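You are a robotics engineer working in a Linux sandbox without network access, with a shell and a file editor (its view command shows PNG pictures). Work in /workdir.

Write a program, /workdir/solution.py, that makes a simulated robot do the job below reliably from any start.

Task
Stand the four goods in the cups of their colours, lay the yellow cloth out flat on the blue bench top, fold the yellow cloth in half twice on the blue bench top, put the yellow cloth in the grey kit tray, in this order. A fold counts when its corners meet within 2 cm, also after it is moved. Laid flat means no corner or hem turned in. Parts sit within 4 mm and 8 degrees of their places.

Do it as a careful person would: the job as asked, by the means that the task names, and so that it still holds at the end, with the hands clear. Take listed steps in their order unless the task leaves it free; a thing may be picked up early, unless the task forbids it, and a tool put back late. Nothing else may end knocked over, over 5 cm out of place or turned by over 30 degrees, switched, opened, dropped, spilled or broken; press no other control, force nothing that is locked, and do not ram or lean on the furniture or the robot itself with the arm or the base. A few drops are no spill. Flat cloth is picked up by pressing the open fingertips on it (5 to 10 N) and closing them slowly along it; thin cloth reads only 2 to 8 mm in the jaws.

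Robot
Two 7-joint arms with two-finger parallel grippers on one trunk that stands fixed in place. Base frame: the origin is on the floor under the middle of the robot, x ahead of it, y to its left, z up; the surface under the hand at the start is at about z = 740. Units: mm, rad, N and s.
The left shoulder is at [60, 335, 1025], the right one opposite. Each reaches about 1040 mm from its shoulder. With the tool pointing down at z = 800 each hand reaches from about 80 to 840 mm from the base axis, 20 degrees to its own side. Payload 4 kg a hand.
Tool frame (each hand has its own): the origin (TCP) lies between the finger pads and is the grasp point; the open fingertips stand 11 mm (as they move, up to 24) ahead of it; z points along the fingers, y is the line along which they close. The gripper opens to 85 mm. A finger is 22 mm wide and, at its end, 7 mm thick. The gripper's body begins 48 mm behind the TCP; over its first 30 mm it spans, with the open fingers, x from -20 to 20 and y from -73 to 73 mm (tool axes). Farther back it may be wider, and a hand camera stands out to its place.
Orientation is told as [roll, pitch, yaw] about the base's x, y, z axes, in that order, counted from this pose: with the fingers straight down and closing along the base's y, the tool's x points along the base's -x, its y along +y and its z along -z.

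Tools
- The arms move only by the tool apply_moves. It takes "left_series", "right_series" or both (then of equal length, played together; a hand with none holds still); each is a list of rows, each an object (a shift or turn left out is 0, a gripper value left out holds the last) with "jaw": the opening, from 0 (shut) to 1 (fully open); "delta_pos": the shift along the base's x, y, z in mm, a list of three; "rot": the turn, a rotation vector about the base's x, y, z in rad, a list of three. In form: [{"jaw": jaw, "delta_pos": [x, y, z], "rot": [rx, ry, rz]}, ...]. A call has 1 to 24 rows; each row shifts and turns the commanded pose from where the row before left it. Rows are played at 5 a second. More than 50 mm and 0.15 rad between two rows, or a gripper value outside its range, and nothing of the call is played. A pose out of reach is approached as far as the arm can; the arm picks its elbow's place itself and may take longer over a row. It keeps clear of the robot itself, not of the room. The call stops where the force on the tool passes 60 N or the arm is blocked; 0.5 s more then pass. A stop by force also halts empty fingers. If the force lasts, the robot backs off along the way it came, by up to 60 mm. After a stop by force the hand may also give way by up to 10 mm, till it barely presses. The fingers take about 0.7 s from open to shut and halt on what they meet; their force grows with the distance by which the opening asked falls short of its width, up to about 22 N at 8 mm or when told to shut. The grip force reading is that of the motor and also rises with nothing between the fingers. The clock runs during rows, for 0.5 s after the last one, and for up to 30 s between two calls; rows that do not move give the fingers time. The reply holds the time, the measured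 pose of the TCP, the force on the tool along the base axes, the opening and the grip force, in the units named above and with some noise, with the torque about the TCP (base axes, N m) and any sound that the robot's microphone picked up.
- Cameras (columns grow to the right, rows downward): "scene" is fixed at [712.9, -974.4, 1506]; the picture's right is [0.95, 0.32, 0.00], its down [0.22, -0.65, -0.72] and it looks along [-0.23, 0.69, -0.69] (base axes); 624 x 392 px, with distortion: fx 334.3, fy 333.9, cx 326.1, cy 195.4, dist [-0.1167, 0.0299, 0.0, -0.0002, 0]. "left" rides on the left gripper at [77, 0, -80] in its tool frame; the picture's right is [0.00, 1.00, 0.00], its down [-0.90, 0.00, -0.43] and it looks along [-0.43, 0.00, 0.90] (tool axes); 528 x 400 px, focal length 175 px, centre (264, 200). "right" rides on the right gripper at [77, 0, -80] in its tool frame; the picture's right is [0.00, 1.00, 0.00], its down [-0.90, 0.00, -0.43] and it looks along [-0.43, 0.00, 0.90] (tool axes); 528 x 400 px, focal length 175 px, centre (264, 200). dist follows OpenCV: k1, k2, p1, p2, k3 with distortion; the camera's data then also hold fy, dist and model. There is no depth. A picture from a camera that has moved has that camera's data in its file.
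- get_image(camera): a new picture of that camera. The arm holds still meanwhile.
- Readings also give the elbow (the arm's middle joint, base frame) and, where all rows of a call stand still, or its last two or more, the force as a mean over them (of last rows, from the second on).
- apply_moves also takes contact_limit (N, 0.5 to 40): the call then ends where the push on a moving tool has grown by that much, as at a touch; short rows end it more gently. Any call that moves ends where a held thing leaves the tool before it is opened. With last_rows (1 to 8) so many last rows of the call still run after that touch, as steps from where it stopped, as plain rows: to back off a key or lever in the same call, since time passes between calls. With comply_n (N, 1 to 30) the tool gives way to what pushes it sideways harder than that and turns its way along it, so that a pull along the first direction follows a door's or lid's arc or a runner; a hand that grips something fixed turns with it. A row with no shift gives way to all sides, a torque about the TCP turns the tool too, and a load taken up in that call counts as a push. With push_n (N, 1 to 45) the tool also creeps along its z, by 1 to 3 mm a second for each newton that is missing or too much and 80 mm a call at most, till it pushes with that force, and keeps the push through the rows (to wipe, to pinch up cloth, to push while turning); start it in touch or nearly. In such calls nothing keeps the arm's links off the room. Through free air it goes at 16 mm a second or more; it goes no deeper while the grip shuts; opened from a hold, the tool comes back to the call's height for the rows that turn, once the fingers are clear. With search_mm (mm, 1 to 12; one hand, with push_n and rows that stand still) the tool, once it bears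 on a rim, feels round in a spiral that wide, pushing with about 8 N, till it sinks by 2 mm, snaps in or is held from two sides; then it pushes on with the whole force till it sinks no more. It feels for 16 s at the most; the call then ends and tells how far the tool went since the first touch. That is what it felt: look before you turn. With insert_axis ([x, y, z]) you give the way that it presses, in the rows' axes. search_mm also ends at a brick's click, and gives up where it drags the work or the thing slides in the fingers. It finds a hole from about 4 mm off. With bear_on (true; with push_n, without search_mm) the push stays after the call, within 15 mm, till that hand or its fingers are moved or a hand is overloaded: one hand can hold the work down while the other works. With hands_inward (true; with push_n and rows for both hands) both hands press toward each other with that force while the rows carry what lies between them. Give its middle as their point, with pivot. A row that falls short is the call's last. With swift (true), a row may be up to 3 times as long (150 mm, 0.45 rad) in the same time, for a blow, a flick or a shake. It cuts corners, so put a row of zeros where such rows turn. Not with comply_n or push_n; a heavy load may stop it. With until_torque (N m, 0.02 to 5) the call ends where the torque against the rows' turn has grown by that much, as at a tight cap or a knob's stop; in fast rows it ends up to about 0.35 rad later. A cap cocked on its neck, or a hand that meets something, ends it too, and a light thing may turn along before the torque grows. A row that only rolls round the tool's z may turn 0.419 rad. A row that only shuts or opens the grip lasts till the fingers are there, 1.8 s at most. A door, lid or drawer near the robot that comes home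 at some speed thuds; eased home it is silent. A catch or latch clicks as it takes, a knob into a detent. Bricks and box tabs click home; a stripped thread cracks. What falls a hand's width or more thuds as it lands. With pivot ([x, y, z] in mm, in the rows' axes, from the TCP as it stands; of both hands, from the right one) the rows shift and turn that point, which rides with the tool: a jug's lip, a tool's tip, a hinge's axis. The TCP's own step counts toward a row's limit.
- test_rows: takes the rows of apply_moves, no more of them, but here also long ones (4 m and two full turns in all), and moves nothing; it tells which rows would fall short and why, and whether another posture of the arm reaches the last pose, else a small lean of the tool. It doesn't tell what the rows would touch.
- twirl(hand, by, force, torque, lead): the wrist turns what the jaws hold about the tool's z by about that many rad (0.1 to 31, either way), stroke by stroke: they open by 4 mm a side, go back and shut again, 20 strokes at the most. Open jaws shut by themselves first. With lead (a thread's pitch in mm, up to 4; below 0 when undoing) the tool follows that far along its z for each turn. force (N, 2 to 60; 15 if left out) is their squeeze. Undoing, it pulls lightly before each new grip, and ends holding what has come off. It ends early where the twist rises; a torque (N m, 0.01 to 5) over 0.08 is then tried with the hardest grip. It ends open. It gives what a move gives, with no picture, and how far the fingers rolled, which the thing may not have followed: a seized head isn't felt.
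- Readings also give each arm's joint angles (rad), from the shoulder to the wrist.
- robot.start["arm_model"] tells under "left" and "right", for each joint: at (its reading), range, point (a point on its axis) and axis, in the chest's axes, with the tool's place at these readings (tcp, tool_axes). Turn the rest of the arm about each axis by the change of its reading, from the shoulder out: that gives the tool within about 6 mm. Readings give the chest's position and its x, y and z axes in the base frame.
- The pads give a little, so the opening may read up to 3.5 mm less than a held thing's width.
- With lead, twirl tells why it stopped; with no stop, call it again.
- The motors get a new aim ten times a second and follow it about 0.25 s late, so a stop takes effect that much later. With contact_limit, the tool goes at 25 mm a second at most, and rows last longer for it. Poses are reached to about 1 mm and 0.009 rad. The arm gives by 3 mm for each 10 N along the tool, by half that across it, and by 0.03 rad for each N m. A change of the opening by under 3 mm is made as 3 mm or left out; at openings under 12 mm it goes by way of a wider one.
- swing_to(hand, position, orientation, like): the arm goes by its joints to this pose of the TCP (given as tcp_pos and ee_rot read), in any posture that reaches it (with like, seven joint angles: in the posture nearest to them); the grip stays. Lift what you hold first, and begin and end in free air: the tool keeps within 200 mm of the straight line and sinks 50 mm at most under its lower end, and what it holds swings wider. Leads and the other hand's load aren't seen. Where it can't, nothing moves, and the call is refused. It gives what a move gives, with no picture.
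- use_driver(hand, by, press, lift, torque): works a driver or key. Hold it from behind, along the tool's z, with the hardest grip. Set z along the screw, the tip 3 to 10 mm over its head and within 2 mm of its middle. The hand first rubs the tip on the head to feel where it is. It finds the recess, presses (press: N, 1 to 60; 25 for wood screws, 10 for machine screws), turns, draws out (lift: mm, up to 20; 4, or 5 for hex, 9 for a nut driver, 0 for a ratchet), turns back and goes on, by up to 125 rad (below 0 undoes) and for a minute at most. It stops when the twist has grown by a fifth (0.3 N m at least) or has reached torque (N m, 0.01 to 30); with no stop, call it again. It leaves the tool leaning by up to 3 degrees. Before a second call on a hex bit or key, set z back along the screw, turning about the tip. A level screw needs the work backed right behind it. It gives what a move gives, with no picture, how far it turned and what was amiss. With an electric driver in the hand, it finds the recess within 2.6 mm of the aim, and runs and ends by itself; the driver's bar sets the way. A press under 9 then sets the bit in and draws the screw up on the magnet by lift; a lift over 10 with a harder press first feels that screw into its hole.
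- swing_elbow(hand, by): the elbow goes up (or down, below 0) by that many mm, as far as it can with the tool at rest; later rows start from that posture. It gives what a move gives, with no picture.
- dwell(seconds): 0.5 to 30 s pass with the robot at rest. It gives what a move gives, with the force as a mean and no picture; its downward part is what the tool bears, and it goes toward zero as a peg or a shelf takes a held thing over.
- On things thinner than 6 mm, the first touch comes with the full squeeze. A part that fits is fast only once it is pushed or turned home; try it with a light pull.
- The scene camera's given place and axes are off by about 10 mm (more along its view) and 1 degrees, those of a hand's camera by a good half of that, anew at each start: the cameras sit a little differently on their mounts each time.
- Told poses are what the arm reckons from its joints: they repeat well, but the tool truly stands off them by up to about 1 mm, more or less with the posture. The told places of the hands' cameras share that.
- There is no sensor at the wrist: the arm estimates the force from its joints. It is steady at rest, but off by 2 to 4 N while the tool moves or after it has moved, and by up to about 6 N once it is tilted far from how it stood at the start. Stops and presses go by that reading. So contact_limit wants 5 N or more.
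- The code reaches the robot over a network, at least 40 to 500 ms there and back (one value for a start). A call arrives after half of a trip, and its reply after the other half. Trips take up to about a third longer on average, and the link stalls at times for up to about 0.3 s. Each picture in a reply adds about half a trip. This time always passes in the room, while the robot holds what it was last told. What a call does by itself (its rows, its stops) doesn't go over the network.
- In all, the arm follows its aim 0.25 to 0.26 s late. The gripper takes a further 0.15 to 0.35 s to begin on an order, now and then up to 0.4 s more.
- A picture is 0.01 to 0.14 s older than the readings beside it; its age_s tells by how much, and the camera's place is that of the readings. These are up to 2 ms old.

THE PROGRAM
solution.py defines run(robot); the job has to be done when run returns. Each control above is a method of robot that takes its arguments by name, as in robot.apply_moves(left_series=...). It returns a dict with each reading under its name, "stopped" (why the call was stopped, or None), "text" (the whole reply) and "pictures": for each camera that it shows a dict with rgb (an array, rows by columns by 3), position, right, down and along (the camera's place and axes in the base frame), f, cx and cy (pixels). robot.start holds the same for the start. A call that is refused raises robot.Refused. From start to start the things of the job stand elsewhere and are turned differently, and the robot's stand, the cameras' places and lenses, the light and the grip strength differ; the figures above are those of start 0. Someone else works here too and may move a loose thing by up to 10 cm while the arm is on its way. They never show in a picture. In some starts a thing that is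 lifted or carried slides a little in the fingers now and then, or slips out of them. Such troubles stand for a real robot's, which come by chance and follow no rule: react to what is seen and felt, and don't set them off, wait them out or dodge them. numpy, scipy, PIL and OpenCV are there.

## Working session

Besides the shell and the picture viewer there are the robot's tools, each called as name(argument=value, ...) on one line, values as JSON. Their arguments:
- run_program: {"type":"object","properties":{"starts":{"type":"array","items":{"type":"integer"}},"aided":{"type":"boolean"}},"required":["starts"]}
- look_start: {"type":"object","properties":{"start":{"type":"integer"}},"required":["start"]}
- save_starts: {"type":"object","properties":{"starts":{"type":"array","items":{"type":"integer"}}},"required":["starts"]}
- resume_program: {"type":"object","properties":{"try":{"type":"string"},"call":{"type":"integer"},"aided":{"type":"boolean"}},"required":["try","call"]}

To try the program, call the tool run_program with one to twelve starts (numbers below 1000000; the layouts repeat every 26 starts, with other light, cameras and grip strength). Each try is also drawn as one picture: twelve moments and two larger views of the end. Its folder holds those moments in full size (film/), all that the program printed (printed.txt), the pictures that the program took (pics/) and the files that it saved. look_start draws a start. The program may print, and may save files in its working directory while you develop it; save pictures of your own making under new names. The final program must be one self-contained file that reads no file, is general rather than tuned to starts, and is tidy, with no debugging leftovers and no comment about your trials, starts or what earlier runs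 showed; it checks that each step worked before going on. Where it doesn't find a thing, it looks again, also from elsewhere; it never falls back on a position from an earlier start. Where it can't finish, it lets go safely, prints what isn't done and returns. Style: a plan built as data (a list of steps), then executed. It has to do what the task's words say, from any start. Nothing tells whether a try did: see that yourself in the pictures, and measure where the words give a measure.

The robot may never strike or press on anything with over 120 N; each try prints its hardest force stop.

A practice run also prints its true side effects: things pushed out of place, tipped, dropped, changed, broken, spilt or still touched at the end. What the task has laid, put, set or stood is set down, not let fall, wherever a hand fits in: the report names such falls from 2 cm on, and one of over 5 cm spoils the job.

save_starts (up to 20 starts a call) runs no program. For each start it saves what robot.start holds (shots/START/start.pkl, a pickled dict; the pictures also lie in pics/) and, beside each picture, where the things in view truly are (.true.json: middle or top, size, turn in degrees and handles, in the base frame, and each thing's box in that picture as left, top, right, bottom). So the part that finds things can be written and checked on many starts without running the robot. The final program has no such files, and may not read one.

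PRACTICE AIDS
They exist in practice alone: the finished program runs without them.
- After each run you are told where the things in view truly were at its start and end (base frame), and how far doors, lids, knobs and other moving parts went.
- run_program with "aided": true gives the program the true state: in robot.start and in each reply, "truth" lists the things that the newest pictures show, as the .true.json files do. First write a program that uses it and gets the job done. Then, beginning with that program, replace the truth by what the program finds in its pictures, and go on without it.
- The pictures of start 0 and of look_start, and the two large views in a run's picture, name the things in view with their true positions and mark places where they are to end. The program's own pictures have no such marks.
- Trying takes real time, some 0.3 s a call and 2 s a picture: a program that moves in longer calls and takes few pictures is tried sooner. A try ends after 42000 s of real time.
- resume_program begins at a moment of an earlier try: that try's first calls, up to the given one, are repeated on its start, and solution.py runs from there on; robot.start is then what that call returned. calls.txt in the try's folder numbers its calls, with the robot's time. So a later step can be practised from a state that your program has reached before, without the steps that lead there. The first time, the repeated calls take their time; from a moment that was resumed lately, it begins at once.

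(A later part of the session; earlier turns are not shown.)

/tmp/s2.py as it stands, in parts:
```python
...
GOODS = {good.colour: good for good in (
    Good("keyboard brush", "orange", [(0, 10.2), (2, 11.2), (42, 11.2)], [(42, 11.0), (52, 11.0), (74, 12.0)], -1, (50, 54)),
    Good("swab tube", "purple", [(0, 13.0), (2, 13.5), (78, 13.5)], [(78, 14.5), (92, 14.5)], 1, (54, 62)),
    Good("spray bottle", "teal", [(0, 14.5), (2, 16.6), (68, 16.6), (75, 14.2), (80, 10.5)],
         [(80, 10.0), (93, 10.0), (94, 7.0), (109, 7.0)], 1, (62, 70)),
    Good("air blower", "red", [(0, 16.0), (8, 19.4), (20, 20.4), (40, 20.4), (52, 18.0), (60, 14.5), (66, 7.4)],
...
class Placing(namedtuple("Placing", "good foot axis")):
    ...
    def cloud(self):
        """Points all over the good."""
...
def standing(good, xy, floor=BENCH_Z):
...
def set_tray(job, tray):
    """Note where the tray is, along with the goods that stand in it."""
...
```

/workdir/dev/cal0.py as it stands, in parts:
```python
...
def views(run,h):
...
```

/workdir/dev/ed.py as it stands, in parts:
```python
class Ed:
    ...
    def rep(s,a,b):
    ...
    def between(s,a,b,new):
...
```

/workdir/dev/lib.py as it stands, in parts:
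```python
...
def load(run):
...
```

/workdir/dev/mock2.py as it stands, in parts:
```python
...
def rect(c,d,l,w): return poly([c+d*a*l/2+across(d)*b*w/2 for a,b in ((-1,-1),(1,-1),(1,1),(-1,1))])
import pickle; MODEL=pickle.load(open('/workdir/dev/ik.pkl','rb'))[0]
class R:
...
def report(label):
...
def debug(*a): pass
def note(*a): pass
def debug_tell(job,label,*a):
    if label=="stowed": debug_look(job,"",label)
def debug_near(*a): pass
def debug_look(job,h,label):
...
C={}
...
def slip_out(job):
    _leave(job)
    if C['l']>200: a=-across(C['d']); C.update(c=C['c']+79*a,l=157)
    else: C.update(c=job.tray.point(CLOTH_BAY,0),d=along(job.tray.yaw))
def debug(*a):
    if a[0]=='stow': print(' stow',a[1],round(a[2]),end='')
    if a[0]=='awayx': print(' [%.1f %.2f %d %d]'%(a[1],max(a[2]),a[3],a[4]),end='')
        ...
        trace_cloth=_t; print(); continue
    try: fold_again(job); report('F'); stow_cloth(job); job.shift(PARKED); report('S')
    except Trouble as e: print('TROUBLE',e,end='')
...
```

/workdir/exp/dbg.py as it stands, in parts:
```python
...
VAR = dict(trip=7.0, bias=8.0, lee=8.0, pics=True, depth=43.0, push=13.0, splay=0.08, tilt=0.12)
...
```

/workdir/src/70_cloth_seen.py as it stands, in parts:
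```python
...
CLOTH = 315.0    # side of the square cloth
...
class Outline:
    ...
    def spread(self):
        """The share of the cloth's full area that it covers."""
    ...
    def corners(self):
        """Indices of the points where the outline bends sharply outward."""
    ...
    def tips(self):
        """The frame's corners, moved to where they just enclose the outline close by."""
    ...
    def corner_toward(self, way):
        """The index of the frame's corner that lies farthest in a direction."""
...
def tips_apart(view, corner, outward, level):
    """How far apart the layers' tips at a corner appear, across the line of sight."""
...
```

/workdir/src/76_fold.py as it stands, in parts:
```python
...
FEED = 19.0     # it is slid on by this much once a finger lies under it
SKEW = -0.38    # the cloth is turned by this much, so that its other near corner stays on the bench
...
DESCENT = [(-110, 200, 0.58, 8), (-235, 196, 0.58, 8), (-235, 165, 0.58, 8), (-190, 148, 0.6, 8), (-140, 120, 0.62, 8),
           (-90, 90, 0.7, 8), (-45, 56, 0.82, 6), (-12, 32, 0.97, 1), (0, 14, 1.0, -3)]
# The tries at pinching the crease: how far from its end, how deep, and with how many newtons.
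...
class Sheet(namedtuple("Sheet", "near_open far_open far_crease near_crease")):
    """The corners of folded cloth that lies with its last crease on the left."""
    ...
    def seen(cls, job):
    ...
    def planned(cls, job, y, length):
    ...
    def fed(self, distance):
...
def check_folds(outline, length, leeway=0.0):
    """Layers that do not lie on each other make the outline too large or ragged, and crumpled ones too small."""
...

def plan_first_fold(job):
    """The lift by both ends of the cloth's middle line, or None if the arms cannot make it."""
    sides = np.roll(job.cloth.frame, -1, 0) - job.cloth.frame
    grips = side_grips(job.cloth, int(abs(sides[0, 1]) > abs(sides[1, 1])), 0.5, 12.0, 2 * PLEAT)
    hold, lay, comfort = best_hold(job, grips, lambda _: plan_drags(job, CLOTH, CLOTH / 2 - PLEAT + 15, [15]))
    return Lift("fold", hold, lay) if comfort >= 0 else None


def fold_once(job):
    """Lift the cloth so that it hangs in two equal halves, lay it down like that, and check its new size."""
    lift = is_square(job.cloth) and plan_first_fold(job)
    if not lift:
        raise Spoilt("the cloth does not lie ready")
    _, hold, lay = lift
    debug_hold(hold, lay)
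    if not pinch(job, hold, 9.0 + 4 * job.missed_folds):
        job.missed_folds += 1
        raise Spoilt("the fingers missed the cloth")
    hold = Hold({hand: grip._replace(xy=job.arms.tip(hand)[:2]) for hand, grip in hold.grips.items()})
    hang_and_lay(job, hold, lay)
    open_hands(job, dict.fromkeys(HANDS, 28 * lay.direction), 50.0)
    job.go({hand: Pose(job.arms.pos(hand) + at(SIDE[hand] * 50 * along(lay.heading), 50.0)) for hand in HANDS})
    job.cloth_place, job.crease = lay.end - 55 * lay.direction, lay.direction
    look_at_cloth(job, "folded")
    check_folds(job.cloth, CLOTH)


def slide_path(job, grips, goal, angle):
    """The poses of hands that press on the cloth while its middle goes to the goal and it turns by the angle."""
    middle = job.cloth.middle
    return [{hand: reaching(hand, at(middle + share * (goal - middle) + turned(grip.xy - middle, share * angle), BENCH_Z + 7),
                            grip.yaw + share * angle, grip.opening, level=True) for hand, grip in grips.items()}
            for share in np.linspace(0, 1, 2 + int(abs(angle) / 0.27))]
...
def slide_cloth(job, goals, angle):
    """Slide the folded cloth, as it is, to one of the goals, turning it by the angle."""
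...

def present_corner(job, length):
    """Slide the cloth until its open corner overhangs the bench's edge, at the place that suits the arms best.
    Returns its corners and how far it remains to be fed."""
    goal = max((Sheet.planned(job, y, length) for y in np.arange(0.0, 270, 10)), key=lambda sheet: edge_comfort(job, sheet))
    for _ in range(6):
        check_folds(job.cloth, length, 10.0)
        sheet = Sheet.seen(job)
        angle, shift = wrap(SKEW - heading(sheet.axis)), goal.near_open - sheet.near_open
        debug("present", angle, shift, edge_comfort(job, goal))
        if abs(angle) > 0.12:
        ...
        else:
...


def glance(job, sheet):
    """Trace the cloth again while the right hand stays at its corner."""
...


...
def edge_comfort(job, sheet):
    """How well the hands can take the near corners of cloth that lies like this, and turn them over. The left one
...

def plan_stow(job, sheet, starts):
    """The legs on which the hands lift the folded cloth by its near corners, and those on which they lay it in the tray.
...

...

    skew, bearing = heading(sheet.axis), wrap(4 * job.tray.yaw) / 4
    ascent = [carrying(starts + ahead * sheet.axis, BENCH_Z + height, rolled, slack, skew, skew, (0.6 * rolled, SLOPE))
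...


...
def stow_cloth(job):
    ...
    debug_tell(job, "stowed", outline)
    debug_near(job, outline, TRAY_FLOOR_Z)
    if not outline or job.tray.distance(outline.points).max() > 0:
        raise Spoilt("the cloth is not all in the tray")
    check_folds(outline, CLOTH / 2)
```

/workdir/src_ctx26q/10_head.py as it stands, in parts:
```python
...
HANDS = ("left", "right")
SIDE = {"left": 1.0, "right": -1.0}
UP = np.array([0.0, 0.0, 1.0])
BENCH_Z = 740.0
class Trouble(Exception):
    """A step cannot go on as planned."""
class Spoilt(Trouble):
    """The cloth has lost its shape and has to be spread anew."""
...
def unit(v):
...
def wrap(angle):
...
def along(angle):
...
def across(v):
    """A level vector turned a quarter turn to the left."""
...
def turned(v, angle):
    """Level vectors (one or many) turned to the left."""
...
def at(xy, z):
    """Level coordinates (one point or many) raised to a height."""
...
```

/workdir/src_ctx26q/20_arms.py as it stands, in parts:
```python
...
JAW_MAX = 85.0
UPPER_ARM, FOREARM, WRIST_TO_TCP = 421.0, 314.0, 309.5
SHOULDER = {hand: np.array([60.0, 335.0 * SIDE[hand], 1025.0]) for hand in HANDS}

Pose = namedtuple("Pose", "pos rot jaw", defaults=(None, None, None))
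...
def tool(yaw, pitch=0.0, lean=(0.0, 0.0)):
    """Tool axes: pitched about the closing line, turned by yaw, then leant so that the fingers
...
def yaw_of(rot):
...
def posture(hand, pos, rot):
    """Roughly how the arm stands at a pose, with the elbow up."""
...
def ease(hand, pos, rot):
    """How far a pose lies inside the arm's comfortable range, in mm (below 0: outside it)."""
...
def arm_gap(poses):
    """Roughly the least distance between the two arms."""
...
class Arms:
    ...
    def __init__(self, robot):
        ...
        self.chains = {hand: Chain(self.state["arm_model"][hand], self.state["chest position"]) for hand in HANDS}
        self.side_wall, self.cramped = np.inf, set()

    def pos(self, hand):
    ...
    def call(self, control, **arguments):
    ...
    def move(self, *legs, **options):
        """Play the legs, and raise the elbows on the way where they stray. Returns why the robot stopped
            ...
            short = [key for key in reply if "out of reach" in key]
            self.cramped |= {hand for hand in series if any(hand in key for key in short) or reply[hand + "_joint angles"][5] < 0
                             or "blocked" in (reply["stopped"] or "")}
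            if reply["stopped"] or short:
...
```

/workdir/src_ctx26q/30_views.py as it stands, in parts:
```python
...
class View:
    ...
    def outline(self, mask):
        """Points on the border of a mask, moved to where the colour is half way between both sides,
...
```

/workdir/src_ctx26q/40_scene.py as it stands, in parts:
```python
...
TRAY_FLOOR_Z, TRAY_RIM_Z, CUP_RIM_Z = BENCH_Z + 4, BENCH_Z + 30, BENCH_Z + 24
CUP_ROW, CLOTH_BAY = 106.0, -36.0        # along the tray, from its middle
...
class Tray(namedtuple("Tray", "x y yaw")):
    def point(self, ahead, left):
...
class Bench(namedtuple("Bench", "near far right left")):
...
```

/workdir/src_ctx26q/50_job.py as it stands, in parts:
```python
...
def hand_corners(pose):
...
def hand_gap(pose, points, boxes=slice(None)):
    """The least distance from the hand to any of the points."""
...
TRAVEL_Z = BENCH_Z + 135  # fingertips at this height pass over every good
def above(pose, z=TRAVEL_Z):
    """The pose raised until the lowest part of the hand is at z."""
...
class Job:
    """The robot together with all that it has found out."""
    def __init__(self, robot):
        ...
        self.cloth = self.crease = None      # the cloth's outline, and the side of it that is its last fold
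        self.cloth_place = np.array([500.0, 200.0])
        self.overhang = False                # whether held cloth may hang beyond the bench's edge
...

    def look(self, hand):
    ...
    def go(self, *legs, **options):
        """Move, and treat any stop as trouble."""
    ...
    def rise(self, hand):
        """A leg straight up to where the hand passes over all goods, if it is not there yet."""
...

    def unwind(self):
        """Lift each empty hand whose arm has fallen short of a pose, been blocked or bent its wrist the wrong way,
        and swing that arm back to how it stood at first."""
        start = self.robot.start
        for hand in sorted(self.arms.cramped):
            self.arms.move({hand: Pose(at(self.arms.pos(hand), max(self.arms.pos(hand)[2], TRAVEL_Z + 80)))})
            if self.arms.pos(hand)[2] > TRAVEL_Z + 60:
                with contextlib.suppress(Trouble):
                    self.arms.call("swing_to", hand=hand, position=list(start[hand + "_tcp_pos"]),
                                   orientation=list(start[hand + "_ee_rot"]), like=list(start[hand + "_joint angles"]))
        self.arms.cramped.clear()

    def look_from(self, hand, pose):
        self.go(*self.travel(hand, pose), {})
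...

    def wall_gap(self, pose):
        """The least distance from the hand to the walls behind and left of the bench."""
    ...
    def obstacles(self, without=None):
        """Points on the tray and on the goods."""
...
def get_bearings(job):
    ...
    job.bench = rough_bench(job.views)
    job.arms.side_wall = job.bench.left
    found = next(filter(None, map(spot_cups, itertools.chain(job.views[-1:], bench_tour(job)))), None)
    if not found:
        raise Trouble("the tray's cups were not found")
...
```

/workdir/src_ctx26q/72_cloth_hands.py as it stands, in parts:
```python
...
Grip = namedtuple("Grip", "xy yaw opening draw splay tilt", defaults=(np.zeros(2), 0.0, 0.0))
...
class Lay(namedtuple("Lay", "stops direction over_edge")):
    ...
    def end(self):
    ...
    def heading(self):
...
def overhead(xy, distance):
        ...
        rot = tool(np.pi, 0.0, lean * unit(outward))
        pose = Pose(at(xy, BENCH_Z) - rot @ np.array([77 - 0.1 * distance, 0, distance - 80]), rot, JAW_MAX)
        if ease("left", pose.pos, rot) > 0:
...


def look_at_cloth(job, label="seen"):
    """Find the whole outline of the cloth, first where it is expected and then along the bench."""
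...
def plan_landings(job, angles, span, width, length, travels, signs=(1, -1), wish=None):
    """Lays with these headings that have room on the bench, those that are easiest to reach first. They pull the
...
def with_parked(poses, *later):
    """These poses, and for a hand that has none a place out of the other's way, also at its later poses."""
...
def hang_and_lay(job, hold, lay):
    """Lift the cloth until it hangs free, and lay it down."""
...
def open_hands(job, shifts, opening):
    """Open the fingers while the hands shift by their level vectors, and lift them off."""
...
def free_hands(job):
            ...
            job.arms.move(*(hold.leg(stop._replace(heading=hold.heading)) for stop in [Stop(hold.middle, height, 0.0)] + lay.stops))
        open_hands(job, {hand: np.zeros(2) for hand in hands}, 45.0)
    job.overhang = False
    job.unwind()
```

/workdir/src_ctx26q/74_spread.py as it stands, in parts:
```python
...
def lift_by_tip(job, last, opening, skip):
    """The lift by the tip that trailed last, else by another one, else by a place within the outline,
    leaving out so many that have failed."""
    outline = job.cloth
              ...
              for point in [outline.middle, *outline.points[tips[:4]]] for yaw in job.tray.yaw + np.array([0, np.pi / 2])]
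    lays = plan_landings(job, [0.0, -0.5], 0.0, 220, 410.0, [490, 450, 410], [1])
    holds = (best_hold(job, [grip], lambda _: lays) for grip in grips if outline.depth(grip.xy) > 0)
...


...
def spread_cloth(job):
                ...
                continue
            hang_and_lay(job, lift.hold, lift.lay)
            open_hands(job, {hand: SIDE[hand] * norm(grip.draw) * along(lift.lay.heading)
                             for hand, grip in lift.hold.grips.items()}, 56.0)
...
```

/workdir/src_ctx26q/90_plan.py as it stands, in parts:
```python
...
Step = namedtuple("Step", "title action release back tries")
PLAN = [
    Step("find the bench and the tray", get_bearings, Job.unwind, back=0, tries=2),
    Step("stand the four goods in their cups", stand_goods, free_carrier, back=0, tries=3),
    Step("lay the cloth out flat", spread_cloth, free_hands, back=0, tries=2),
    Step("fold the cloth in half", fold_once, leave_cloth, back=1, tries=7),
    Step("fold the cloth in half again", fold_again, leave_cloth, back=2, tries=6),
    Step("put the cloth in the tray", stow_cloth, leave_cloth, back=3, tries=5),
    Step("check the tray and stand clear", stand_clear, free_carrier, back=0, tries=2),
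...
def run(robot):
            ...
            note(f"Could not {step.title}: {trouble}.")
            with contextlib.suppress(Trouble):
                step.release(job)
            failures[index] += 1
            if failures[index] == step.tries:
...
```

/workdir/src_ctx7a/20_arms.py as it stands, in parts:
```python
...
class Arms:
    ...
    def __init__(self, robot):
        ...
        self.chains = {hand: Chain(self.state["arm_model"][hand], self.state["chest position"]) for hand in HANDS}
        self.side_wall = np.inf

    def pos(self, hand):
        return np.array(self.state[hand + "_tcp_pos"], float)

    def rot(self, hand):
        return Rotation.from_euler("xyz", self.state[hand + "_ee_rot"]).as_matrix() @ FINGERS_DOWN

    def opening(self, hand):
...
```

```bash
cd /workdir && python3 - <<'E'
import sys; sys.path.insert(0,'dev')
from ed import Ed
with Ed('src/76_fold.py') as e:
    e.rep('''def plan_first_fold(job):''','''def close_pose(job, xy, yaw, floor):
    """The lowest pose, clear of the tray and the goods, from which a hand's camera looks down on xy aslant, along the yaw."""
    rot, points = tool(yaw, -0.6), job.obstacles()
    pose = above(Pose(at(xy - 44 * along(yaw), floor) - rot @ CAMERA_PLACE, rot, JAW_MAX))
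    while hand_corners(pose)[:, 2].min() > floor + 28 and hand_gap(pose, points) > 12:
        pose = pose._replace(pos=pose.pos - 3 * UP)
    return pose


def check_corners(job, outline, way, floor):
    """Look closely from three sides at the folded cloth's open corner, which lies in this direction,
    and measure how far apart the tips of its layers are."""
    def cost(option):
        hand, twist, pose = option
        room = min(ease(hand, pose.pos, pose.rot), job.wall_gap(pose) - 15, arm_gap(with_parked({hand: pose})) - 15)
        return pose.pos[2] + 20 * abs(twist) + 10 * (hand == "left") + 1000 * (room < 0)

    corner = outline.tips[outline.corner_toward(way)]
    outward, gaps = unit(corner - outline.middle), []
    poses = {twist: close_pose(job, corner - 8 * outward, heading(-outward) + twist, floor) for twist in np.linspace(-1.2, 1.2, 7)}
    options = sorted((min(((hand, *each) for hand in HANDS), key=cost) for each in poses.items()), key=cost)
    for hand, _, pose in sorted(options[:3]):
        job.shift({**with_parked({hand: pose}), hand: above(pose)})
        job.go({hand: pose, "step": 30}, {})
        gaps.append(tips_apart(job.look(hand), corner, outward, floor + 5))
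        debug_near(job, hand, corner, floor, gaps[-1])
    if np.median(gaps) > VAR["apart"]:
        raise Spoilt("the corners do not meet")


def plan_first_fold(job):''')
    e.between('def present_corner(job, length):','def glance(job, sheet):','''def best_place(job, length):
    """Where along the bench's edge the arms can best take the cloth by its near corners."""
    return max((Sheet.planned(job, y, length) for y in np.arange(0.0, 270, 10)), key=lambda sheet: edge_comfort(job, sheet))


def turn_cloth(job, goal):
    """Slide the cloth round, behind the goal, until it lies the same way."""
    for _ in range(4):
        angle = wrap(SKEW - heading(Sheet.seen(job).axis))
        if abs(angle) < 0.12:
            return
        slide_cloth(job, [goal.middle + [x, y] for x in (25, 75, 125) for y in (0, -40)], np.clip(angle - 0.02, -1.9, 1.9))
    raise Trouble("the cloth could not be turned round")


def present_corner(job, length):
    """Slide the cloth until its open corner overhangs the bench's edge. Returns its corners and how far it remains to be fed."""
    goal = best_place(job, length)
    for _ in range(5):
        check_folds(job.cloth, length, 10.0)
        turn_cloth(job, goal)
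        sheet = Sheet.seen(job)
        shift = goal.near_open - sheet.near_open
        debug("present", shift, edge_comfort(job, goal))
        if -6 < shift[0] < 11 and abs(shift[1]) < 15:
            return sheet, FEED - shift[0]
        slide_cloth(job, [job.cloth.middle + shift + 3 * unit(shift)], 0.0)
    raise Trouble("the cloth could not be slid to the bench's edge")


''')
    e.rep('''    look_at_cloth(job, "folded")
    check_folds(job.cloth, CLOTH / 2)
''','''    look_at_cloth(job, "folded")


def check_on_bench(job):
    """Turn the folded cloth's open corner toward the robot, and see that its layers lie on each other."""
    check_folds(job.cloth, CLOTH / 2)
    turn_cloth(job, best_place(job, CLOTH / 2))
    check_corners(job, job.cloth, across(job.crease) - job.crease, BENCH_Z)
''')
    e.rep('''    debug_near(job, outline, TRAY_FLOOR_Z)
''','')
    e.rep('''        raise Spoilt("the cloth is not all in the tray")
    check_folds(outline, CLOTH / 2)''','''        raise Spoilt("the cloth is not all in the tray")
    check_folds(outline, CLOTH / 2)
    check_corners(job, outline, turned([1, -1], stow_bearing(job)), TRAY_FLOOR_Z)''')
    e.rep('''def plan_stow(job, sheet, starts):''','''def stow_bearing(job):
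    """The heading along the tray's sides that is nearest to straight ahead."""
    return wrap(4 * job.tray.yaw) / 4


def plan_stow(job, sheet, starts):''')
    e.rep("heading(sheet.axis), wrap(4 * job.tray.yaw) / 4","heading(sheet.axis), stow_bearing(job)")
with Ed('src/20_arms.py') as e:
    e.rep('''SHOULDER = {hand''','''CAMERA_PLACE = np.array([77.0, 0.0, -80.0])    # in tool axes
SHOULDER = {hand''')
    e.rep('''        self.side_wall, self.cramped = np.inf, set()
''','''        self.side_wall = np.inf
        self.cramped = set(filter(self.contorted, HANDS))

    def contorted(self, hand):
        """Whether the arm's shoulder or wrist is bent the wrong way, so that it would soon come to a joint's end."""
        joints = self.state[hand + "_joint angles"]
        return joints[5] < 0 or joints[1] < 0 and abs(joints[0]) > 1.5
''')
    e.rep('''or reply[hand + "_joint angles"][5] < 0
''','''or self.contorted(hand)
''')
with Ed('src/50_job.py') as e:
    e.between('    def unwind(self):','    def look_from(','''    def unwind(self):
        """Lift each empty hand whose arm has fallen short of a pose, been blocked or become contorted,
        and swing that arm to an easy posture."""
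        for hand in sorted(self.arms.cramped):
            self.arms.move({hand: Pose(at(self.arms.pos(hand), max(self.arms.pos(hand)[2], TRAVEL_Z + 80)))})
            if self.arms.pos(hand)[2] > TRAVEL_Z + 60:
                with contextlib.suppress(Trouble):
                    self.arms.call("swing_to", hand=hand, position=[470.0, 290.0 * SIDE[hand], 1040.0],
                                   orientation=[0.0, 0.0, 1.2 * SIDE[hand]], like=[0.0, 0.3, 0.0, 1.5, 0.0, 1.3, 1.9])
        self.arms.cramped.clear()

''')
    e.rep('''    job.arms.side_wall = job.bench.left
    found = next''','''    job.arms.side_wall = job.bench.left
    job.unwind()
    found = next''')
with Ed('src/72_cloth_hands.py') as e:
    e.rep("rot @ np.array([77 - 0.1 * distance, 0, distance - 80])","rot @ (CAMERA_PLACE + [-0.1 * distance, 0, distance])")
    e.rep('''        open_hands(job, {hand: np.zeros(2) for hand in hands}, 45.0)
''','''        with contextlib.suppress(Trouble):
            open_hands(job, {hand: np.zeros(2) for hand in hands}, 45.0)
''')
with Ed('src/90_plan.py') as e:
    e.rep('''    Step("put the cloth in the tray", stow_cloth, leave_cloth, back=3, tries=5),''','''    Step("see that the corners meet", check_on_bench, leave_cloth, back=3, tries=6),
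    Step("put the cloth in the tray", stow_cloth, leave_cloth, back=4, tries=5),''')
E
grep -n "def between" -A8 dev/ed.py; grep -n "def present_corner" -B3 -A3 src/76_fold.py | head; grep -c "def glance" src/76_fold.py; grep -h -o "swing_to.*" runs/*/dbg.txt | cut -c1-60 | sort | uniq -c | sort -rn | head -5; grep -h "swing_to was refused" runs/*/dbg.txt | head -3
```

```text
5:    def between(s,a,b,new):
6-        i=s.s.index(a); j=s.s.index(b,i) if b else len(s.s); s.s=s.s[:i]+new+s.s[j:]; return s
7-    def __enter__(s): return s
8-    def __exit__(s,t,*a):
9-        if t is None: open(s.p,'w').write(s.s)
195-    raise Trouble("the cloth could not be turned round")
196-
197-
198:def present_corner(job, length):
199-    """Slide the cloth until its open corner overhangs the bench's edge. Returns its corners and how far it remains to be fed."""
200-    goal = best_place(job, length)
201-    for _ in range(5):
1
     11 swing_to {'hand': 'right', 'position': [421.8, -182.0, 1094.
      3 swing_to {'hand': 'right', 'position': [485.2, -246.3, 1053.
      2 swing_to {'hand': 'right', 'position': [506.2, -197.5, 1006.
      2 swing_to {'hand': 'right', 'position': [460.2, -449.9, 949.5
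      2 swing_to {'hand': 'right', 'position': [443.6, -119.9, 1097.
```

```bash
cd /workdir && python3 dev/st.py 104 | cut -c1-420; for s in 171 175 176; do echo $s; sed -n '/^## Could not/,$p' runs/104_start$s/dbg.txt | grep -E "^## hold|^    pinched|^## seen" | sed -E 's/span.*\] [0-9]+ //; s/\[\[.*\]\] //; s/slack.*//; s/top.*//; s/## //' | tr -d "' " | tr '\n' ' ' | cut -c1-900; echo; done
```

```text
170  S22 T39 L57 E80 E74 w81 D93 w97{5} g97{6,3} b99 h98{0} U76 E95 w98 b98{15} b98{16} g98{19} h100{9} h100{12,2,4,0} U80 E96 w99{5,4,3,5} g99{5} F@761 F@861 S@977
171  S20 T28 L23 E23 T34 L45 E73 E83 w90 w90 w94 w94{4} g95 g95 b95 h97{8} h95{3,2} U75 E91 w98{-1,8} g98{4,3,0} F@800 F@924 -28 -28 T26 T30 L32 E54 L37 E62 E65 E89
172  S21 T51 L52 E65 E96 w99{-0,2,1,3} F@333 F@449 S@550
173  S18 T42 L43 E95 w99{4,1,0,3} F@327 F@435 S@552
174  S22 T35 L60 E79 w86 w86 D92 w97{2,-1,3} b97{-1} F@402 F@518 S@638
175  S22 T46 L56 E77 L51 E68 T48 L47 E70 E77 w79 E69 E92 w98 b98 h98{0,3,2} U75 E96 w96{1} b97 b97 h99{11} h99{6,2,5} F@794 F@901 S@1018 -26 -26 T19 T13 T33 T43 L53
176  S21 T38 Lx L38 L49 E80 w83 D92 w98 w99{3,3,1,3} F@415 F@523 S@643 -27 -27 T26 T28 L25 E23 L23 E25 T39 T45 L32 T39 T47 L40 E71 w78 E93 w97{4,2,2,12} h98{11}
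177  S20 T39 L62 E82 L57 E87 w98 b99{2,1,-0,1} F@381 F@471 S@582
178  S26 !left_hand_out_of_reach T18 !left_hand_out_of_reach
179  !stopped_in_row_7_(righ S21 T46 L46 T31 L26 E59 E76 w79 E93 w98{2,4,4,-5} F@456 F@575 S@684
180  S20 T31 L33 E40 L37 E48 T45 L63 E80 w87 w89 w97 w99{2,2} b99 h98{3} U76 E96 w99{2,2,5} b100{10} g100{10} h99 b100{6} F@693 F@808 S@913
181  S26 T39 L48 E72 w77 E95 w100{-1,2,1,1} F@341 F@452 S@562
171
seencall430[23,4,21,5,19,25]open0.28 seencall432[23,4,21,5,19,25]open0.28 hold432{left:[491.2,170.9,2.09,48.0]}tip pinched[4.1][744] seencall442[104,30,78,8,76,106]open0.26 hold442{left:[499.3,148.7,1.78,48.0]}tip pinched[4.1][742] seencall452[199,74,220,14,214,205]open0.30 hold452{left:[490.9,329.2,-1.99,48.0],right:[438.1,96.3,4.38,48.0]}length pinched[4.3,4.9][742,743] seencall465[253,135,209,38,244,216]open0.32 hold465{left:[357.3,167.7,-2.5,36.0],right:[496.1,-20.1,-2.5,36.0]}edge pinched[4.3,3.2][743,741] seencall474[291,204,185,85,266,220]open0.54 hold474{left:[358.5,153.5,2.61,48.0],right:[551.9,-43.5,2.77,48.0]}length pinched[5.2,4.1][742,742] seencall485[132,253,286,112,317,37]open0.37 hold485{left:[489.3,38.8,2.29,36.0],right:[349.5,-85.4,1.14,48.0]}edge pinched[2.3,2.3][741,741] seencall494[197,205,258,217,334,280]open0.62 hold494{left:[452.7,134.8,-1.66,40.0],right:[706.9,11

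175
seencall536[21,6,4,31,27,10]open0.26 seencall538[21,6,4,31,27,10]open0.26 hold538{left:[568.5,-353.6,1.57,48.0]}tip pinched[9.4][753] seencall550[47,22,21,75,55,34]open0.19 hold550{left:[546.1,184.9,1.36,48.0]}tip pinched[7.0][745] seencall560[14,16,33,43,28,40]open0.13 hold560{left:[596.5,252.3,2.2,40.0]}tip pinched[3.5][745] seencall571[171,68,45,184,227,46]open0.33 hold571{left:[564.4,65.6,1.54,40.0]}tip pinched[3.5][743] seencall581[94,265,241,206,351,123]open0.43 hold581{left:[529.2,277.1,2.02,48.0],right:[446.3,-35.7,3.16,36.0]}length pinched[3.5,2.0][740,741] seencall590[205,270,245,310,405,109]open0.53 hold590{left:[647.4,28.0,2.52,36.0],right:[492.5,-186.9,2.52,36.0]}edge 

176
seencall356[13,23,35,45,21,35]open0.27 seencall358[13,23,35,45,21,35]open0.27 hold358{left:[529.4,-412.1,2.3,48.0]}tip pinched[2.0][754] seencall368[29,25,68,58,52,60]open0.26 hold368{left:[462.1,97.6,1.74,48.0]}tip pinched[2.8][742] seencall378[78,169,59,296,238,225]open0.28 hold378{left:[468.2,295.5,-1.8,48.0],right:[414.9,24.4,1.94,48.0]}length pinched[4.0,2.8][743,740] seencall390[88,180,48,290,262,212]open0.25 hold390{left:[418.6,150.4,-1.61,48.0],right:[447.6,-112.7,-3.01,36.0]}edge pinched[5.2,2.8][740,742] seencall401[97,218,66,279,313,183]open0.23 hold401{left:[312.7,188.6,2.54,48.0],right:[382.1,-96.8,1.93,48.0]}length pinched[3.5,5.5][742,742] seencall410[98,232,65,280,330,185]open0.23 hold410{left:[435.8,134.0,-3.14,36.0],right:[435.9,-122.0,-3.14,36.0]}edge pinched[2.5,5.2][741,742] seencall419[80,270,71,234,299,214]open0.25 hold419{left:[440.3,-45.1,3.07,40.0]}tip pinched[2
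```

```bash
cd /workdir && python3 - <<'E'
import sys; sys.path.insert(0,'dev')
from ed import Ed
with Ed('src/74_spread.py') as e:
    e.rep('''    """The lift by the tip that trailed last, else by another one, else by a place within the outline,
    leaving out so many that have failed."""''','''    """The lift by the tip that trailed last, else by another one, else by a place within the outline,
    leaving out so many that have failed. Folded cloth is first taken by the corner of its top layer alone."""''')
    e.rep('''    lays = plan_landings(job, [0.0, -0.5]''','''    if job.loose_corner is not None:
        inward = unit(outline.middle - job.loose_corner)
        grips.insert(0, Grip(job.loose_corner + 45 * inward, heading(inward), opening - 16))
    lays = plan_landings(job, [0.0, -0.5]''')
    e.rep('''            hang_and_lay(job, lift.hold, lift.lay)
''','''            job.loose_corner = None
            hang_and_lay(job, lift.hold, lift.lay)
''')
with Ed('src/50_job.py') as e:
    e.rep('''        self.cloth_place = np''','''        self.loose_corner = None             # where its four corners lie on each other
        self.cloth_place = np''')
with Ed('src/76_fold.py') as e:
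    e.rep('''    """Look closely from three sides at the folded cloth's open corner, which lies in this direction,
    and measure how far apart the tips of its layers are."""''','''    """Check the size of the twice folded cloth. Then look closely from three sides at its open corner, which lies
    in this direction, and measure how far apart the tips of its layers are."""''')
    e.rep('''    corner = outline.tips[outline.corner_toward(way)]
''','''    corner = job.loose_corner = outline.tips[outline.corner_toward(way)]
    check_folds(outline, CLOTH / 2)
''')
    e.rep('''    check_folds(outline, CLOTH / 2)
    check_corners(job, outline, turned''','''    check_corners(job, outline, turned''')
    e.rep('''    check_folds(job.cloth, CLOTH / 2)
    turn_cloth(job, best''','''    check_folds(job.cloth, CLOTH / 2, 20.0)
    turn_cloth(job, best''')
E
cat > exp/near.py <<'E'
def debug_near(job, hand, corner, floor, gap):
    note('res near', 'bench' if floor == BENCH_Z else 'tray', 'call', len(_LOG) - 1, hand, 'yaw %.2f' % yaw_of(job.arms.rot(hand)), 'eye', (job.views[-1].eye - at(corner, floor)).round(), 'gap %.0f' % gap)
E
sed -i 's/^VAR = dict(.*/VAR = dict(trip=7.0, bias=8.0, lee=8.0, pics=True, apart=17.5)/' exp/dbg.py
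cat > exp/v.py <<'E'
_LIMIT = 1200
def again(job):
    debug_tell(job, 'final'); raise Spoilt('again')
PLAN.append(Step('again', again, leave_cloth, len(PLAN) - 2, 9))
E
python3 - <<'E'
import sys; sys.path.insert(0,'/workdir/dev')
from ed import Ed
with Ed('dev/mock2.py') as e:
    e.rep("C.update(c=C['c']+79*a,l=157)","C.update(c=C['c']+79*a,d=-a,l=157)")
    e.rep("def debug_near(*a): pass","def tips_apart(*a): return 0\ndef debug_near(job,hand,corner,floor,gap): print(' %s%.1f/%d'%(hand[0],wrap(yaw_of(job.arms.rot(hand))),(job.arms.pos(hand)+job.arms.rot(hand)@CAMERA_PLACE)[2]-floor),end=''); report('N')")
    e.rep("report('F'); stow_cloth","report('F'); check_on_bench(job); stow_cloth")
    e.rep("print(' stow',a[1],round(a[2]),end='')","print(' stow',str(a[1]).replace(' ',''),round(a[2]),end='')")
E
dev/build.sh exp/dbg.py exp/near.py && time python3 dev/mock2.py 2>&1 | cut -c1-330
```

```text
216 544  pinched {'lq2': 15, 'lj4': 12}  y0 243 lean 0.24  down {'rj5': 9}  r-0.4/64 r0.0/64 r0.4/64  pinched {'lq2': 15, 'lj4': 14}  y0 185 lean 0.24 stow (12,(0.7,0.3)) -26  up {'rj7': 12}   stowed {'rj7': -2}  r2.5/84 r2.9/93 r-3.0/111
216 544  pinched {'lj4': 13}  y0 203 lean 0.24 r-0.4/64 r0.0/64 r0.4/64  pinched {'lq2': 15, 'lj4': 14}  y0 185 lean 0.24 stow (0,(0.55,0.9)) -9  over {'rj4': 9}   up {'lj7': 13}   stowed {'lj7': 8}  r2.0/120 r2.4/72 r2.8/135
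266 494 y0 173 lean 0.16 r-0.4/64 r0.0/64 r0.4/64  under {'rj4': 14}  y0 135 lean 0.16 stow (0,(0.7,0.9)) -11 r2.0/120 r2.4/72 r2.8/135
266 544 y0 173 lean 0.16 r-0.4/64 r0.0/64 r0.4/64 y0 175 lean 0.16 stow (0,(0.55,0.9)) 4  up {'lj7': 6}   stowed {'lj7': 1}  r2.0/120 r2.4/72 r2.8/135
316 494 y0 113 lean 0.08 r-0.4/64 r0.0/64 r0.4/64 y0 115 lean 0.08 stow (0,(0.7,0.9)) -3 r2.0/120 r2.4/72 r2.8/135
316 544 y0 113 lean 0.08 r-0.4/64 r0.0/64 r0.4/64 y0 115 lean 0.08 stow (12,(0.55,0.9)) 6  up {'lj7': 15}   stowed {'lj7': 11}  r2.0/120 r2.4/72 r2.8/135
316 644 y0 143 lean 0.08 r-0.4/64 r0.0/64 r0.4/64 y0 115 lean 0.08 stow (0,(0.55,0.9)) 11 r2.0/120 r2.4/72 r2.8/135
366 494 y0 3 lean 0.00 r0.0/64 r0.4/64 r0.8/64  N {'rq6': -4, 'rj5': -20}  SWING right  under {'rj5': -48, 'rq6': -115, 'rj7': -81}  y0 5 lean 0.00 stow (0,(0.7,0.9)) 14 r2.0/120 r2.4/72 r2.8/135
366 544 y0 43 lean 0.00 r0.0/64 r0.4/64 r0.8/64  N {'rq6': -4, 'rj5': -21}  SWING right  under {'rj5': -49, 'rq6': -115, 'rj7': -81}  y0 5 lean 0.00 stow (0,(0.7,0.9)) 13 r2.0/120 r2.4/72 r2.8/135
366 594 y0 93 lean 0.00 r-0.4/64 r0.0/64 r0.4/64 y0 35 lean 0.00 stow (12,(0.55,0.9)) 20 r2.0/120 r2.4/72 r2.8/135
416 494 y0 3 lean 0.00 r-0.4/64 r0.0/64 r0.4/64  N {'rq6': 7}   under {'rq6': -5}  y0 5 lean 0.00 stow (12,(0.7,0.9)) -3  down {'lj7': 10}   out {'lj7': 9}   up {'lj7': 6}   stowed {'lj7': 2}  r2.0/120 r2.4/72 r-2.7/132  N {'rj6': 15} 
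416 544 y0 43 lean 0.00 r-0.4/64 r0.0/64 r0.4/64  N {'rq6': 10}   under {'rq6': 0}  y0 5 lean 0.00 stow (12,(0.7,0.9)) 21 r2.0/120 r2.4/72 r-2.7/132
416 644 y0 143 lean 0.00 l0.4/64 r-0.4/64 r0.0/64 y0 85 lean 0.00 stow (12,(0.7,0.9)) 21 r2.0/120 r2.4/72 r2.8/135
real	1m28.644s
user	1m27.631s
sys	0m0.137s
```

```bash
cd /workdir && cat > /tmp/cp.py <<'E'
import sys; sys.path.insert(0,'/workdir/dev'); from lib import *
print({c:(g.name,round(float(standing(g,np.zeros(2),744).cloud()[:,2].max()))) for c,g in GOODS.items()})
Ls=sorted(set(pickle.load(open('/workdir/dev/layouts.pkl','rb'))))
for b,t in (Ls[1],Ls[7],Ls[10]):
    job=Job.__new__(Job); job.bench=Bench(*b); job.goods={}; job.seated=set(GOODS); set_tray(job,Tray(*t)); P=job.obstacles()
    c=job.tray.point(CLOTH_BAY+80,-76); out=along(-np.pi/4); print(b[0])
    for pitch in (-0.6,-0.4,-0.2):
        for tw in np.linspace(-1.6,0.8,7):
            yaw=2.356+tw; rot=tool(yaw,pitch); pose=above(Pose(at(c-8*out-44*along(yaw),744)-rot@CAMERA_PLACE,rot,JAW_MAX))
            while hand_corners(pose)[:,2].min()>744+28 and hand_gap(pose,P)>10: pose=pose._replace(pos=pose.pos-3*UP)
            p=posture('right',pose.pos,rot); print('%.1f: h%d b%.1f r%.1f'%(yaw,(pose.pos+rot@CAMERA_PLACE)[2]-744,p.bend,p.roll),end=' | ')
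        print()
E
python3 /tmp/cp.py
```

```text
{'orange': ('keyboard brush', 818), 'purple': ('swab tube', 836), 'teal': ('spray bottle', 853), 'red': ('air blower', 856)}
216.0
0.8: h135 b0.5 r-0.8 | 1.2: h156 b0.8 r-0.9 | 1.6: h138 b1.0 r-0.7 | 2.0: h114 b1.1 r-0.5 | 2.4: h72 b1.1 r-0.3 | 2.8: h132 b1.4 r-0.2 | 3.2: h132 b1.4 r0.1 | 
0.8: h159 b0.5 r-1.5 | 1.2: h174 b0.7 r-1.3 | 1.6: h156 b0.8 r-0.9 | 2.0: h135 b0.9 r-0.7 | 2.4: h84 b0.9 r-0.4 | 2.8: h129 b1.1 r-0.2 | 3.2: h129 b1.1 r0.1 | 
0.8: h177 b0.6 r-2.1 | 1.2: h189 b0.7 r-1.6 | 1.6: h171 b0.7 r-1.2 | 2.0: h156 b0.8 r-0.9 | 2.4: h102 b0.7 r-0.5 | 2.8: h123 b0.8 r-0.2 | 3.2: h123 b0.8 r0.1 | 
366.0
0.8: h135 b0.7 r-1.3 | 1.2: h156 b1.0 r-1.2 | 1.6: h138 b1.2 r-1.0 | 2.0: h114 b1.4 r-0.7 | 2.4: h72 b1.5 r-0.4 | 2.8: h132 b1.8 r-0.2 | 3.2: h132 b1.8 r0.1 | 
0.8: h159 b0.7 r-1.8 | 1.2: h174 b1.0 r-1.4 | 1.6: h156 b1.1 r-1.1 | 2.0: h135 b1.2 r-0.8 | 2.4: h84 b1.3 r-0.5 | 2.8: h129 b1.4 r-0.2 | 3.2: h129 b1.4 r0.1 | 
0.8: h177 b0.9 r-2.1 | 1.2: h189 b1.0 r-1.7 | 1.6: h171 b1.0 r-1.3 | 2.0: h156 b1.1 r-0.9 | 2.4: h102 b1.0 r-0.5 | 2.8: h123 b1.1 r-0.2 | 3.2: h123 b1.1 r0.1 | 
416.0
0.8: h135 b0.7 r-1.5 | 1.2: h156 b1.1 r-1.3 | 1.6: h138 b1.3 r-1.1 | 2.0: h114 b1.6 r-0.8 | 2.4: h72 b1.7 r-0.5 | 2.8: h132 b2.0 r-0.2 | 3.2: h132 b2.0 r0.1 | 
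0.8: h159 b0.8 r-1.9 | 1.2: h174 b1.0 r-1.5 | 1.6: h156 b1.2 r-1.2 | 2.0: h135 b1.4 r-0.9 | 2.4: h84 b1.4 r-0.5 | 2.8: h129 b1.6 r-0.2 | 3.2: h129 b1.6 r0.1 | 
0.8: h177 b1.0 r-2.1 | 1.2: h189 b1.1 r-1.7 | 1.6: h171 b1.1 r-1.3 | 2.0: h156 b1.2 r-1.0 | 2.4: h102 b1.1 r-0.6 | 2.8: h123 b1.2 r-0.2 | 3.2: h123 b1.2 r0.1 | 
```

```bash
cd /workdir && python3 - <<'E'
import sys; sys.path.insert(0,'dev')
from ed import Ed
with Ed('src/76_fold.py') as e:
    e.between('def close_pose(','def plan_first_fold','''def close_poses(job, corner, outward, floor):
    """A hand, and three poses side by side from which its camera looks down on a corner aslant, from as low as it can."""
    def lowest(rot, aside):
        pose = above(Pose(at(corner + 36 * outward + aside * across(outward), floor) - rot @ CAMERA_PLACE, rot, 0.0), floor + 30)
        while hand_gap(pose, points) < 12:
            pose = pose._replace(pos=pose.pos + 4 * UP)
        return pose

    def cost(option):
        hand, poses, skew = option
        way = poses + [above(poses[0]), above(poses[-1])]
        room = min(min(ease(hand, pose.pos, pose.rot), 200 * (posture(hand, pose.pos, pose.rot).bend - 0.65),
                       job.wall_gap(pose) - 15) for pose in way)
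        room = min(room, arm_gap(with_parked({hand: poses[1]})) - 30)
        return np.mean([pose.pos[2] + (pose.rot @ CAMERA_PLACE)[2] for pose in poses]) + skew + 5 * (hand == "left") - 10 * min(room, 0)

    points, options = job.obstacles(), []
    for twist, pitch in itertools.product((0.0, 0.5, -0.5), (-0.6, -0.4)):
        poses = [lowest(tool(heading(-outward) + twist, pitch), aside) for aside in (-36, -18, 0, 18, 36)]
        options += [(hand, poses[k:k + 3], 10 * abs(twist) + 5 * abs(k - 1)) for hand in HANDS for k in range(3)]
    return min(options, key=cost)[:2]


def check_corners(job, outline, way, floor):
    """Check the size of the twice folded cloth. Then look closely at its open corner, which lies in this direction,
    and measure how far apart the tips of its layers are."""
    corner = job.loose_corner = outline.tips[outline.corner_toward(way)]
    check_folds(outline, CLOTH / 2)
    outward, gaps = unit(corner - outline.middle), []
    hand, poses = close_poses(job, corner, outward, floor)
    job.shift({**with_parked({hand: poses[1]}), hand: above(poses[0])})
    for pose in poses:
        job.go({hand: pose, "step": 25}, {})
        gaps.append(tips_apart(job.look(hand), corner, outward, floor + 5))
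        debug_near(job, hand, corner, floor, gaps[-1])
    job.go(job.rise(hand))
    if np.median(gaps) > VAR["apart"]:
        raise Spoilt("the corners do not meet")


''')
E
dev/build.sh exp/dbg.py exp/near.py && time python3 dev/mock2.py 2>&1 | cut -c1-330
```

```text
216 544  pinched {'lq2': 15, 'lj4': 12}  y0 243 lean 0.24  down {'rj5': 9}  r-0.1/78 r-0.1/78 r-0.1/78  pinched {'lq2': 15, 'lj4': 14}  y0 185 lean 0.24 stow (12,(0.7,0.3)) -26  up {'rj7': 13}   stowed {'rj7': -1}  r2.5/86 r2.5/82 r2.5/78
216 544  pinched {'lj4': 13}  y0 203 lean 0.24 r-0.1/78 r-0.1/78 r-0.1/78  pinched {'lq2': 15, 'lj4': 14}  y0 185 lean 0.24 stow (0,(0.55,0.9)) -9  over {'rj4': 11}   up {'lj7': 13}   stowed {'lj7': 8}  r2.4/78 r2.4/78 r2.4/78
266 494 y0 173 lean 0.16 r-0.1/78 r-0.1/78 r-0.1/78  under {'rj4': 14}  y0 135 lean 0.16 stow (0,(0.7,0.9)) -11 r2.4/78 r2.4/78 r2.4/78
266 544 y0 173 lean 0.16 r-0.1/78 r-0.1/78 r-0.1/78 y0 175 lean 0.16 stow (0,(0.55,0.9)) 4  up {'lj7': 6}   stowed {'lj7': 1}  r2.4/78 r2.4/78 r2.4/78
316 494 y0 113 lean 0.08 r-0.1/78 r-0.1/78 r-0.1/78 y0 115 lean 0.08 stow (0,(0.7,0.9)) -3 r2.4/78 r2.4/78 r2.4/78
316 544 y0 113 lean 0.08 r-0.1/78 r-0.1/78 r-0.1/78 y0 115 lean 0.08 stow (12,(0.55,0.9)) 6  up {'lj7': 15}   stowed {'lj7': 11}  r2.4/78 r2.4/78 r2.4/78
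316 644 y0 143 lean 0.08 r-0.1/78 r-0.1/78 r-0.1/78 y0 115 lean 0.08 stow (0,(0.55,0.9)) 11 r2.4/78 r2.4/78 r2.4/78
366 494 y0 3 lean 0.00 l0.4/78 l0.4/78 l0.4/78 y0 5 lean 0.00 stow (0,(0.7,0.9)) 14  stowed {'lj7': 13}  r2.4/78 r2.4/78 r2.4/78
366 544 y0 43 lean 0.00 l0.4/78 l0.4/78 l0.4/78 y0 5 lean 0.00 stow (0,(0.7,0.9)) 13 r2.4/78 r2.4/78 r2.4/78
366 594 y0 93 lean 0.00 l0.4/78 l0.4/78 l0.4/78 y0 35 lean 0.00 stow (12,(0.55,0.9)) 20 r2.4/78 r2.4/78 r2.4/78
416 494 y0 3 lean 0.00 l0.4/78 l0.4/78 l0.4/78 y0 5 lean 0.00 stow (12,(0.7,0.9)) -3  down {'lj7': 10}   out {'lj7': 9}   up {'lj7': 6}   stowed {'lj7': 3}  r2.4/78 r2.4/78 r2.4/78
416 544 y0 43 lean 0.00 l0.4/78 l0.4/78 l0.4/78 y0 5 lean 0.00 stow (12,(0.7,0.9)) 21 r2.4/78 r2.4/78 r2.4/78
416 644 y0 143 lean 0.00 l0.9/78 l0.9/78 l0.9/78 y0 85 lean 0.00 stow (12,(0.7,0.9)) 21 r2.4/78 r2.4/78 r2.4/78
real	1m25.982s
user	1m24.093s
sys	0m0.118s
```

```bash
cd /workdir && python3 - <<'E'
import sys; sys.path.insert(0,'dev')
from ed import Ed
with Ed('src/76_fold.py') as e:
    e.rep("CAMERA_PLACE, rot, 0.0), floor + 30)","CAMERA_PLACE, rot, 70.0), floor + 26)")
    e.rep("(-12, 32, 0.97, 1), (0, 14, 1.0, -3)]","(-12, 32, 0.94, 1), (0, 14, 0.96, -3)]")
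E
dev/build.sh exp/dbg.py exp/near.py && python3 dev/mock2.py 2>&1 | cut -c1-330 | sed -n '1,2p;4p;8p;11p;13p'; dev/build.sh exp/dbg.py exp/near.py exp/v.py; rm -rf src_ctx27a; cp -r src src_ctx27a; df -h /workdir | tail -1
```

```text
216 544  pinched {'lq2': 15, 'lj4': 12}  y0 243 lean 0.24  down {'rj5': 9}  r-0.1/68 r-0.1/68 r-0.1/68  pinched {'lq2': 15, 'lj4': 14}  y0 185 lean 0.24 stow (12,(0.7,0.3)) -24 r2.5/88 r2.5/80 r2.5/68
216 544  pinched {'lj4': 13}  y0 203 lean 0.24 r-0.1/68 r-0.1/68 r-0.1/68  pinched {'lq2': 15, 'lj4': 14}  y0 185 lean 0.24 stow (0,(0.55,0.9)) -9  over {'rj4': 11}  r2.4/68 r2.4/72 r2.4/76
266 544 y0 173 lean 0.16 r-0.1/68 r-0.1/68 r-0.1/68 y0 175 lean 0.16 stow (0,(0.55,0.9)) 4  stowed {'lj7': 12}  r2.4/68 r2.4/72 r2.4/76
366 494 y0 3 lean 0.00 l0.4/68 l0.4/68 l0.4/68 y0 5 lean 0.00 stow (0,(0.7,0.9)) 14 r2.4/68 r2.4/72 r2.4/76
416 494 y0 3 lean 0.00 l0.4/68 l0.4/68 l0.4/68 y0 5 lean 0.00 stow (12,(0.7,0.9)) 19 r2.4/68 r2.4/72 r2.4/76
416 644 y0 143 lean 0.00 l0.9/68 l0.9/68 l0.9/68 y0 85 lean 0.00 stow (12,(0.7,0.9)) 21 r2.4/68 r2.4/72 r2.4/76
/dev/vda        252G  6.2G   76G   8% /
```

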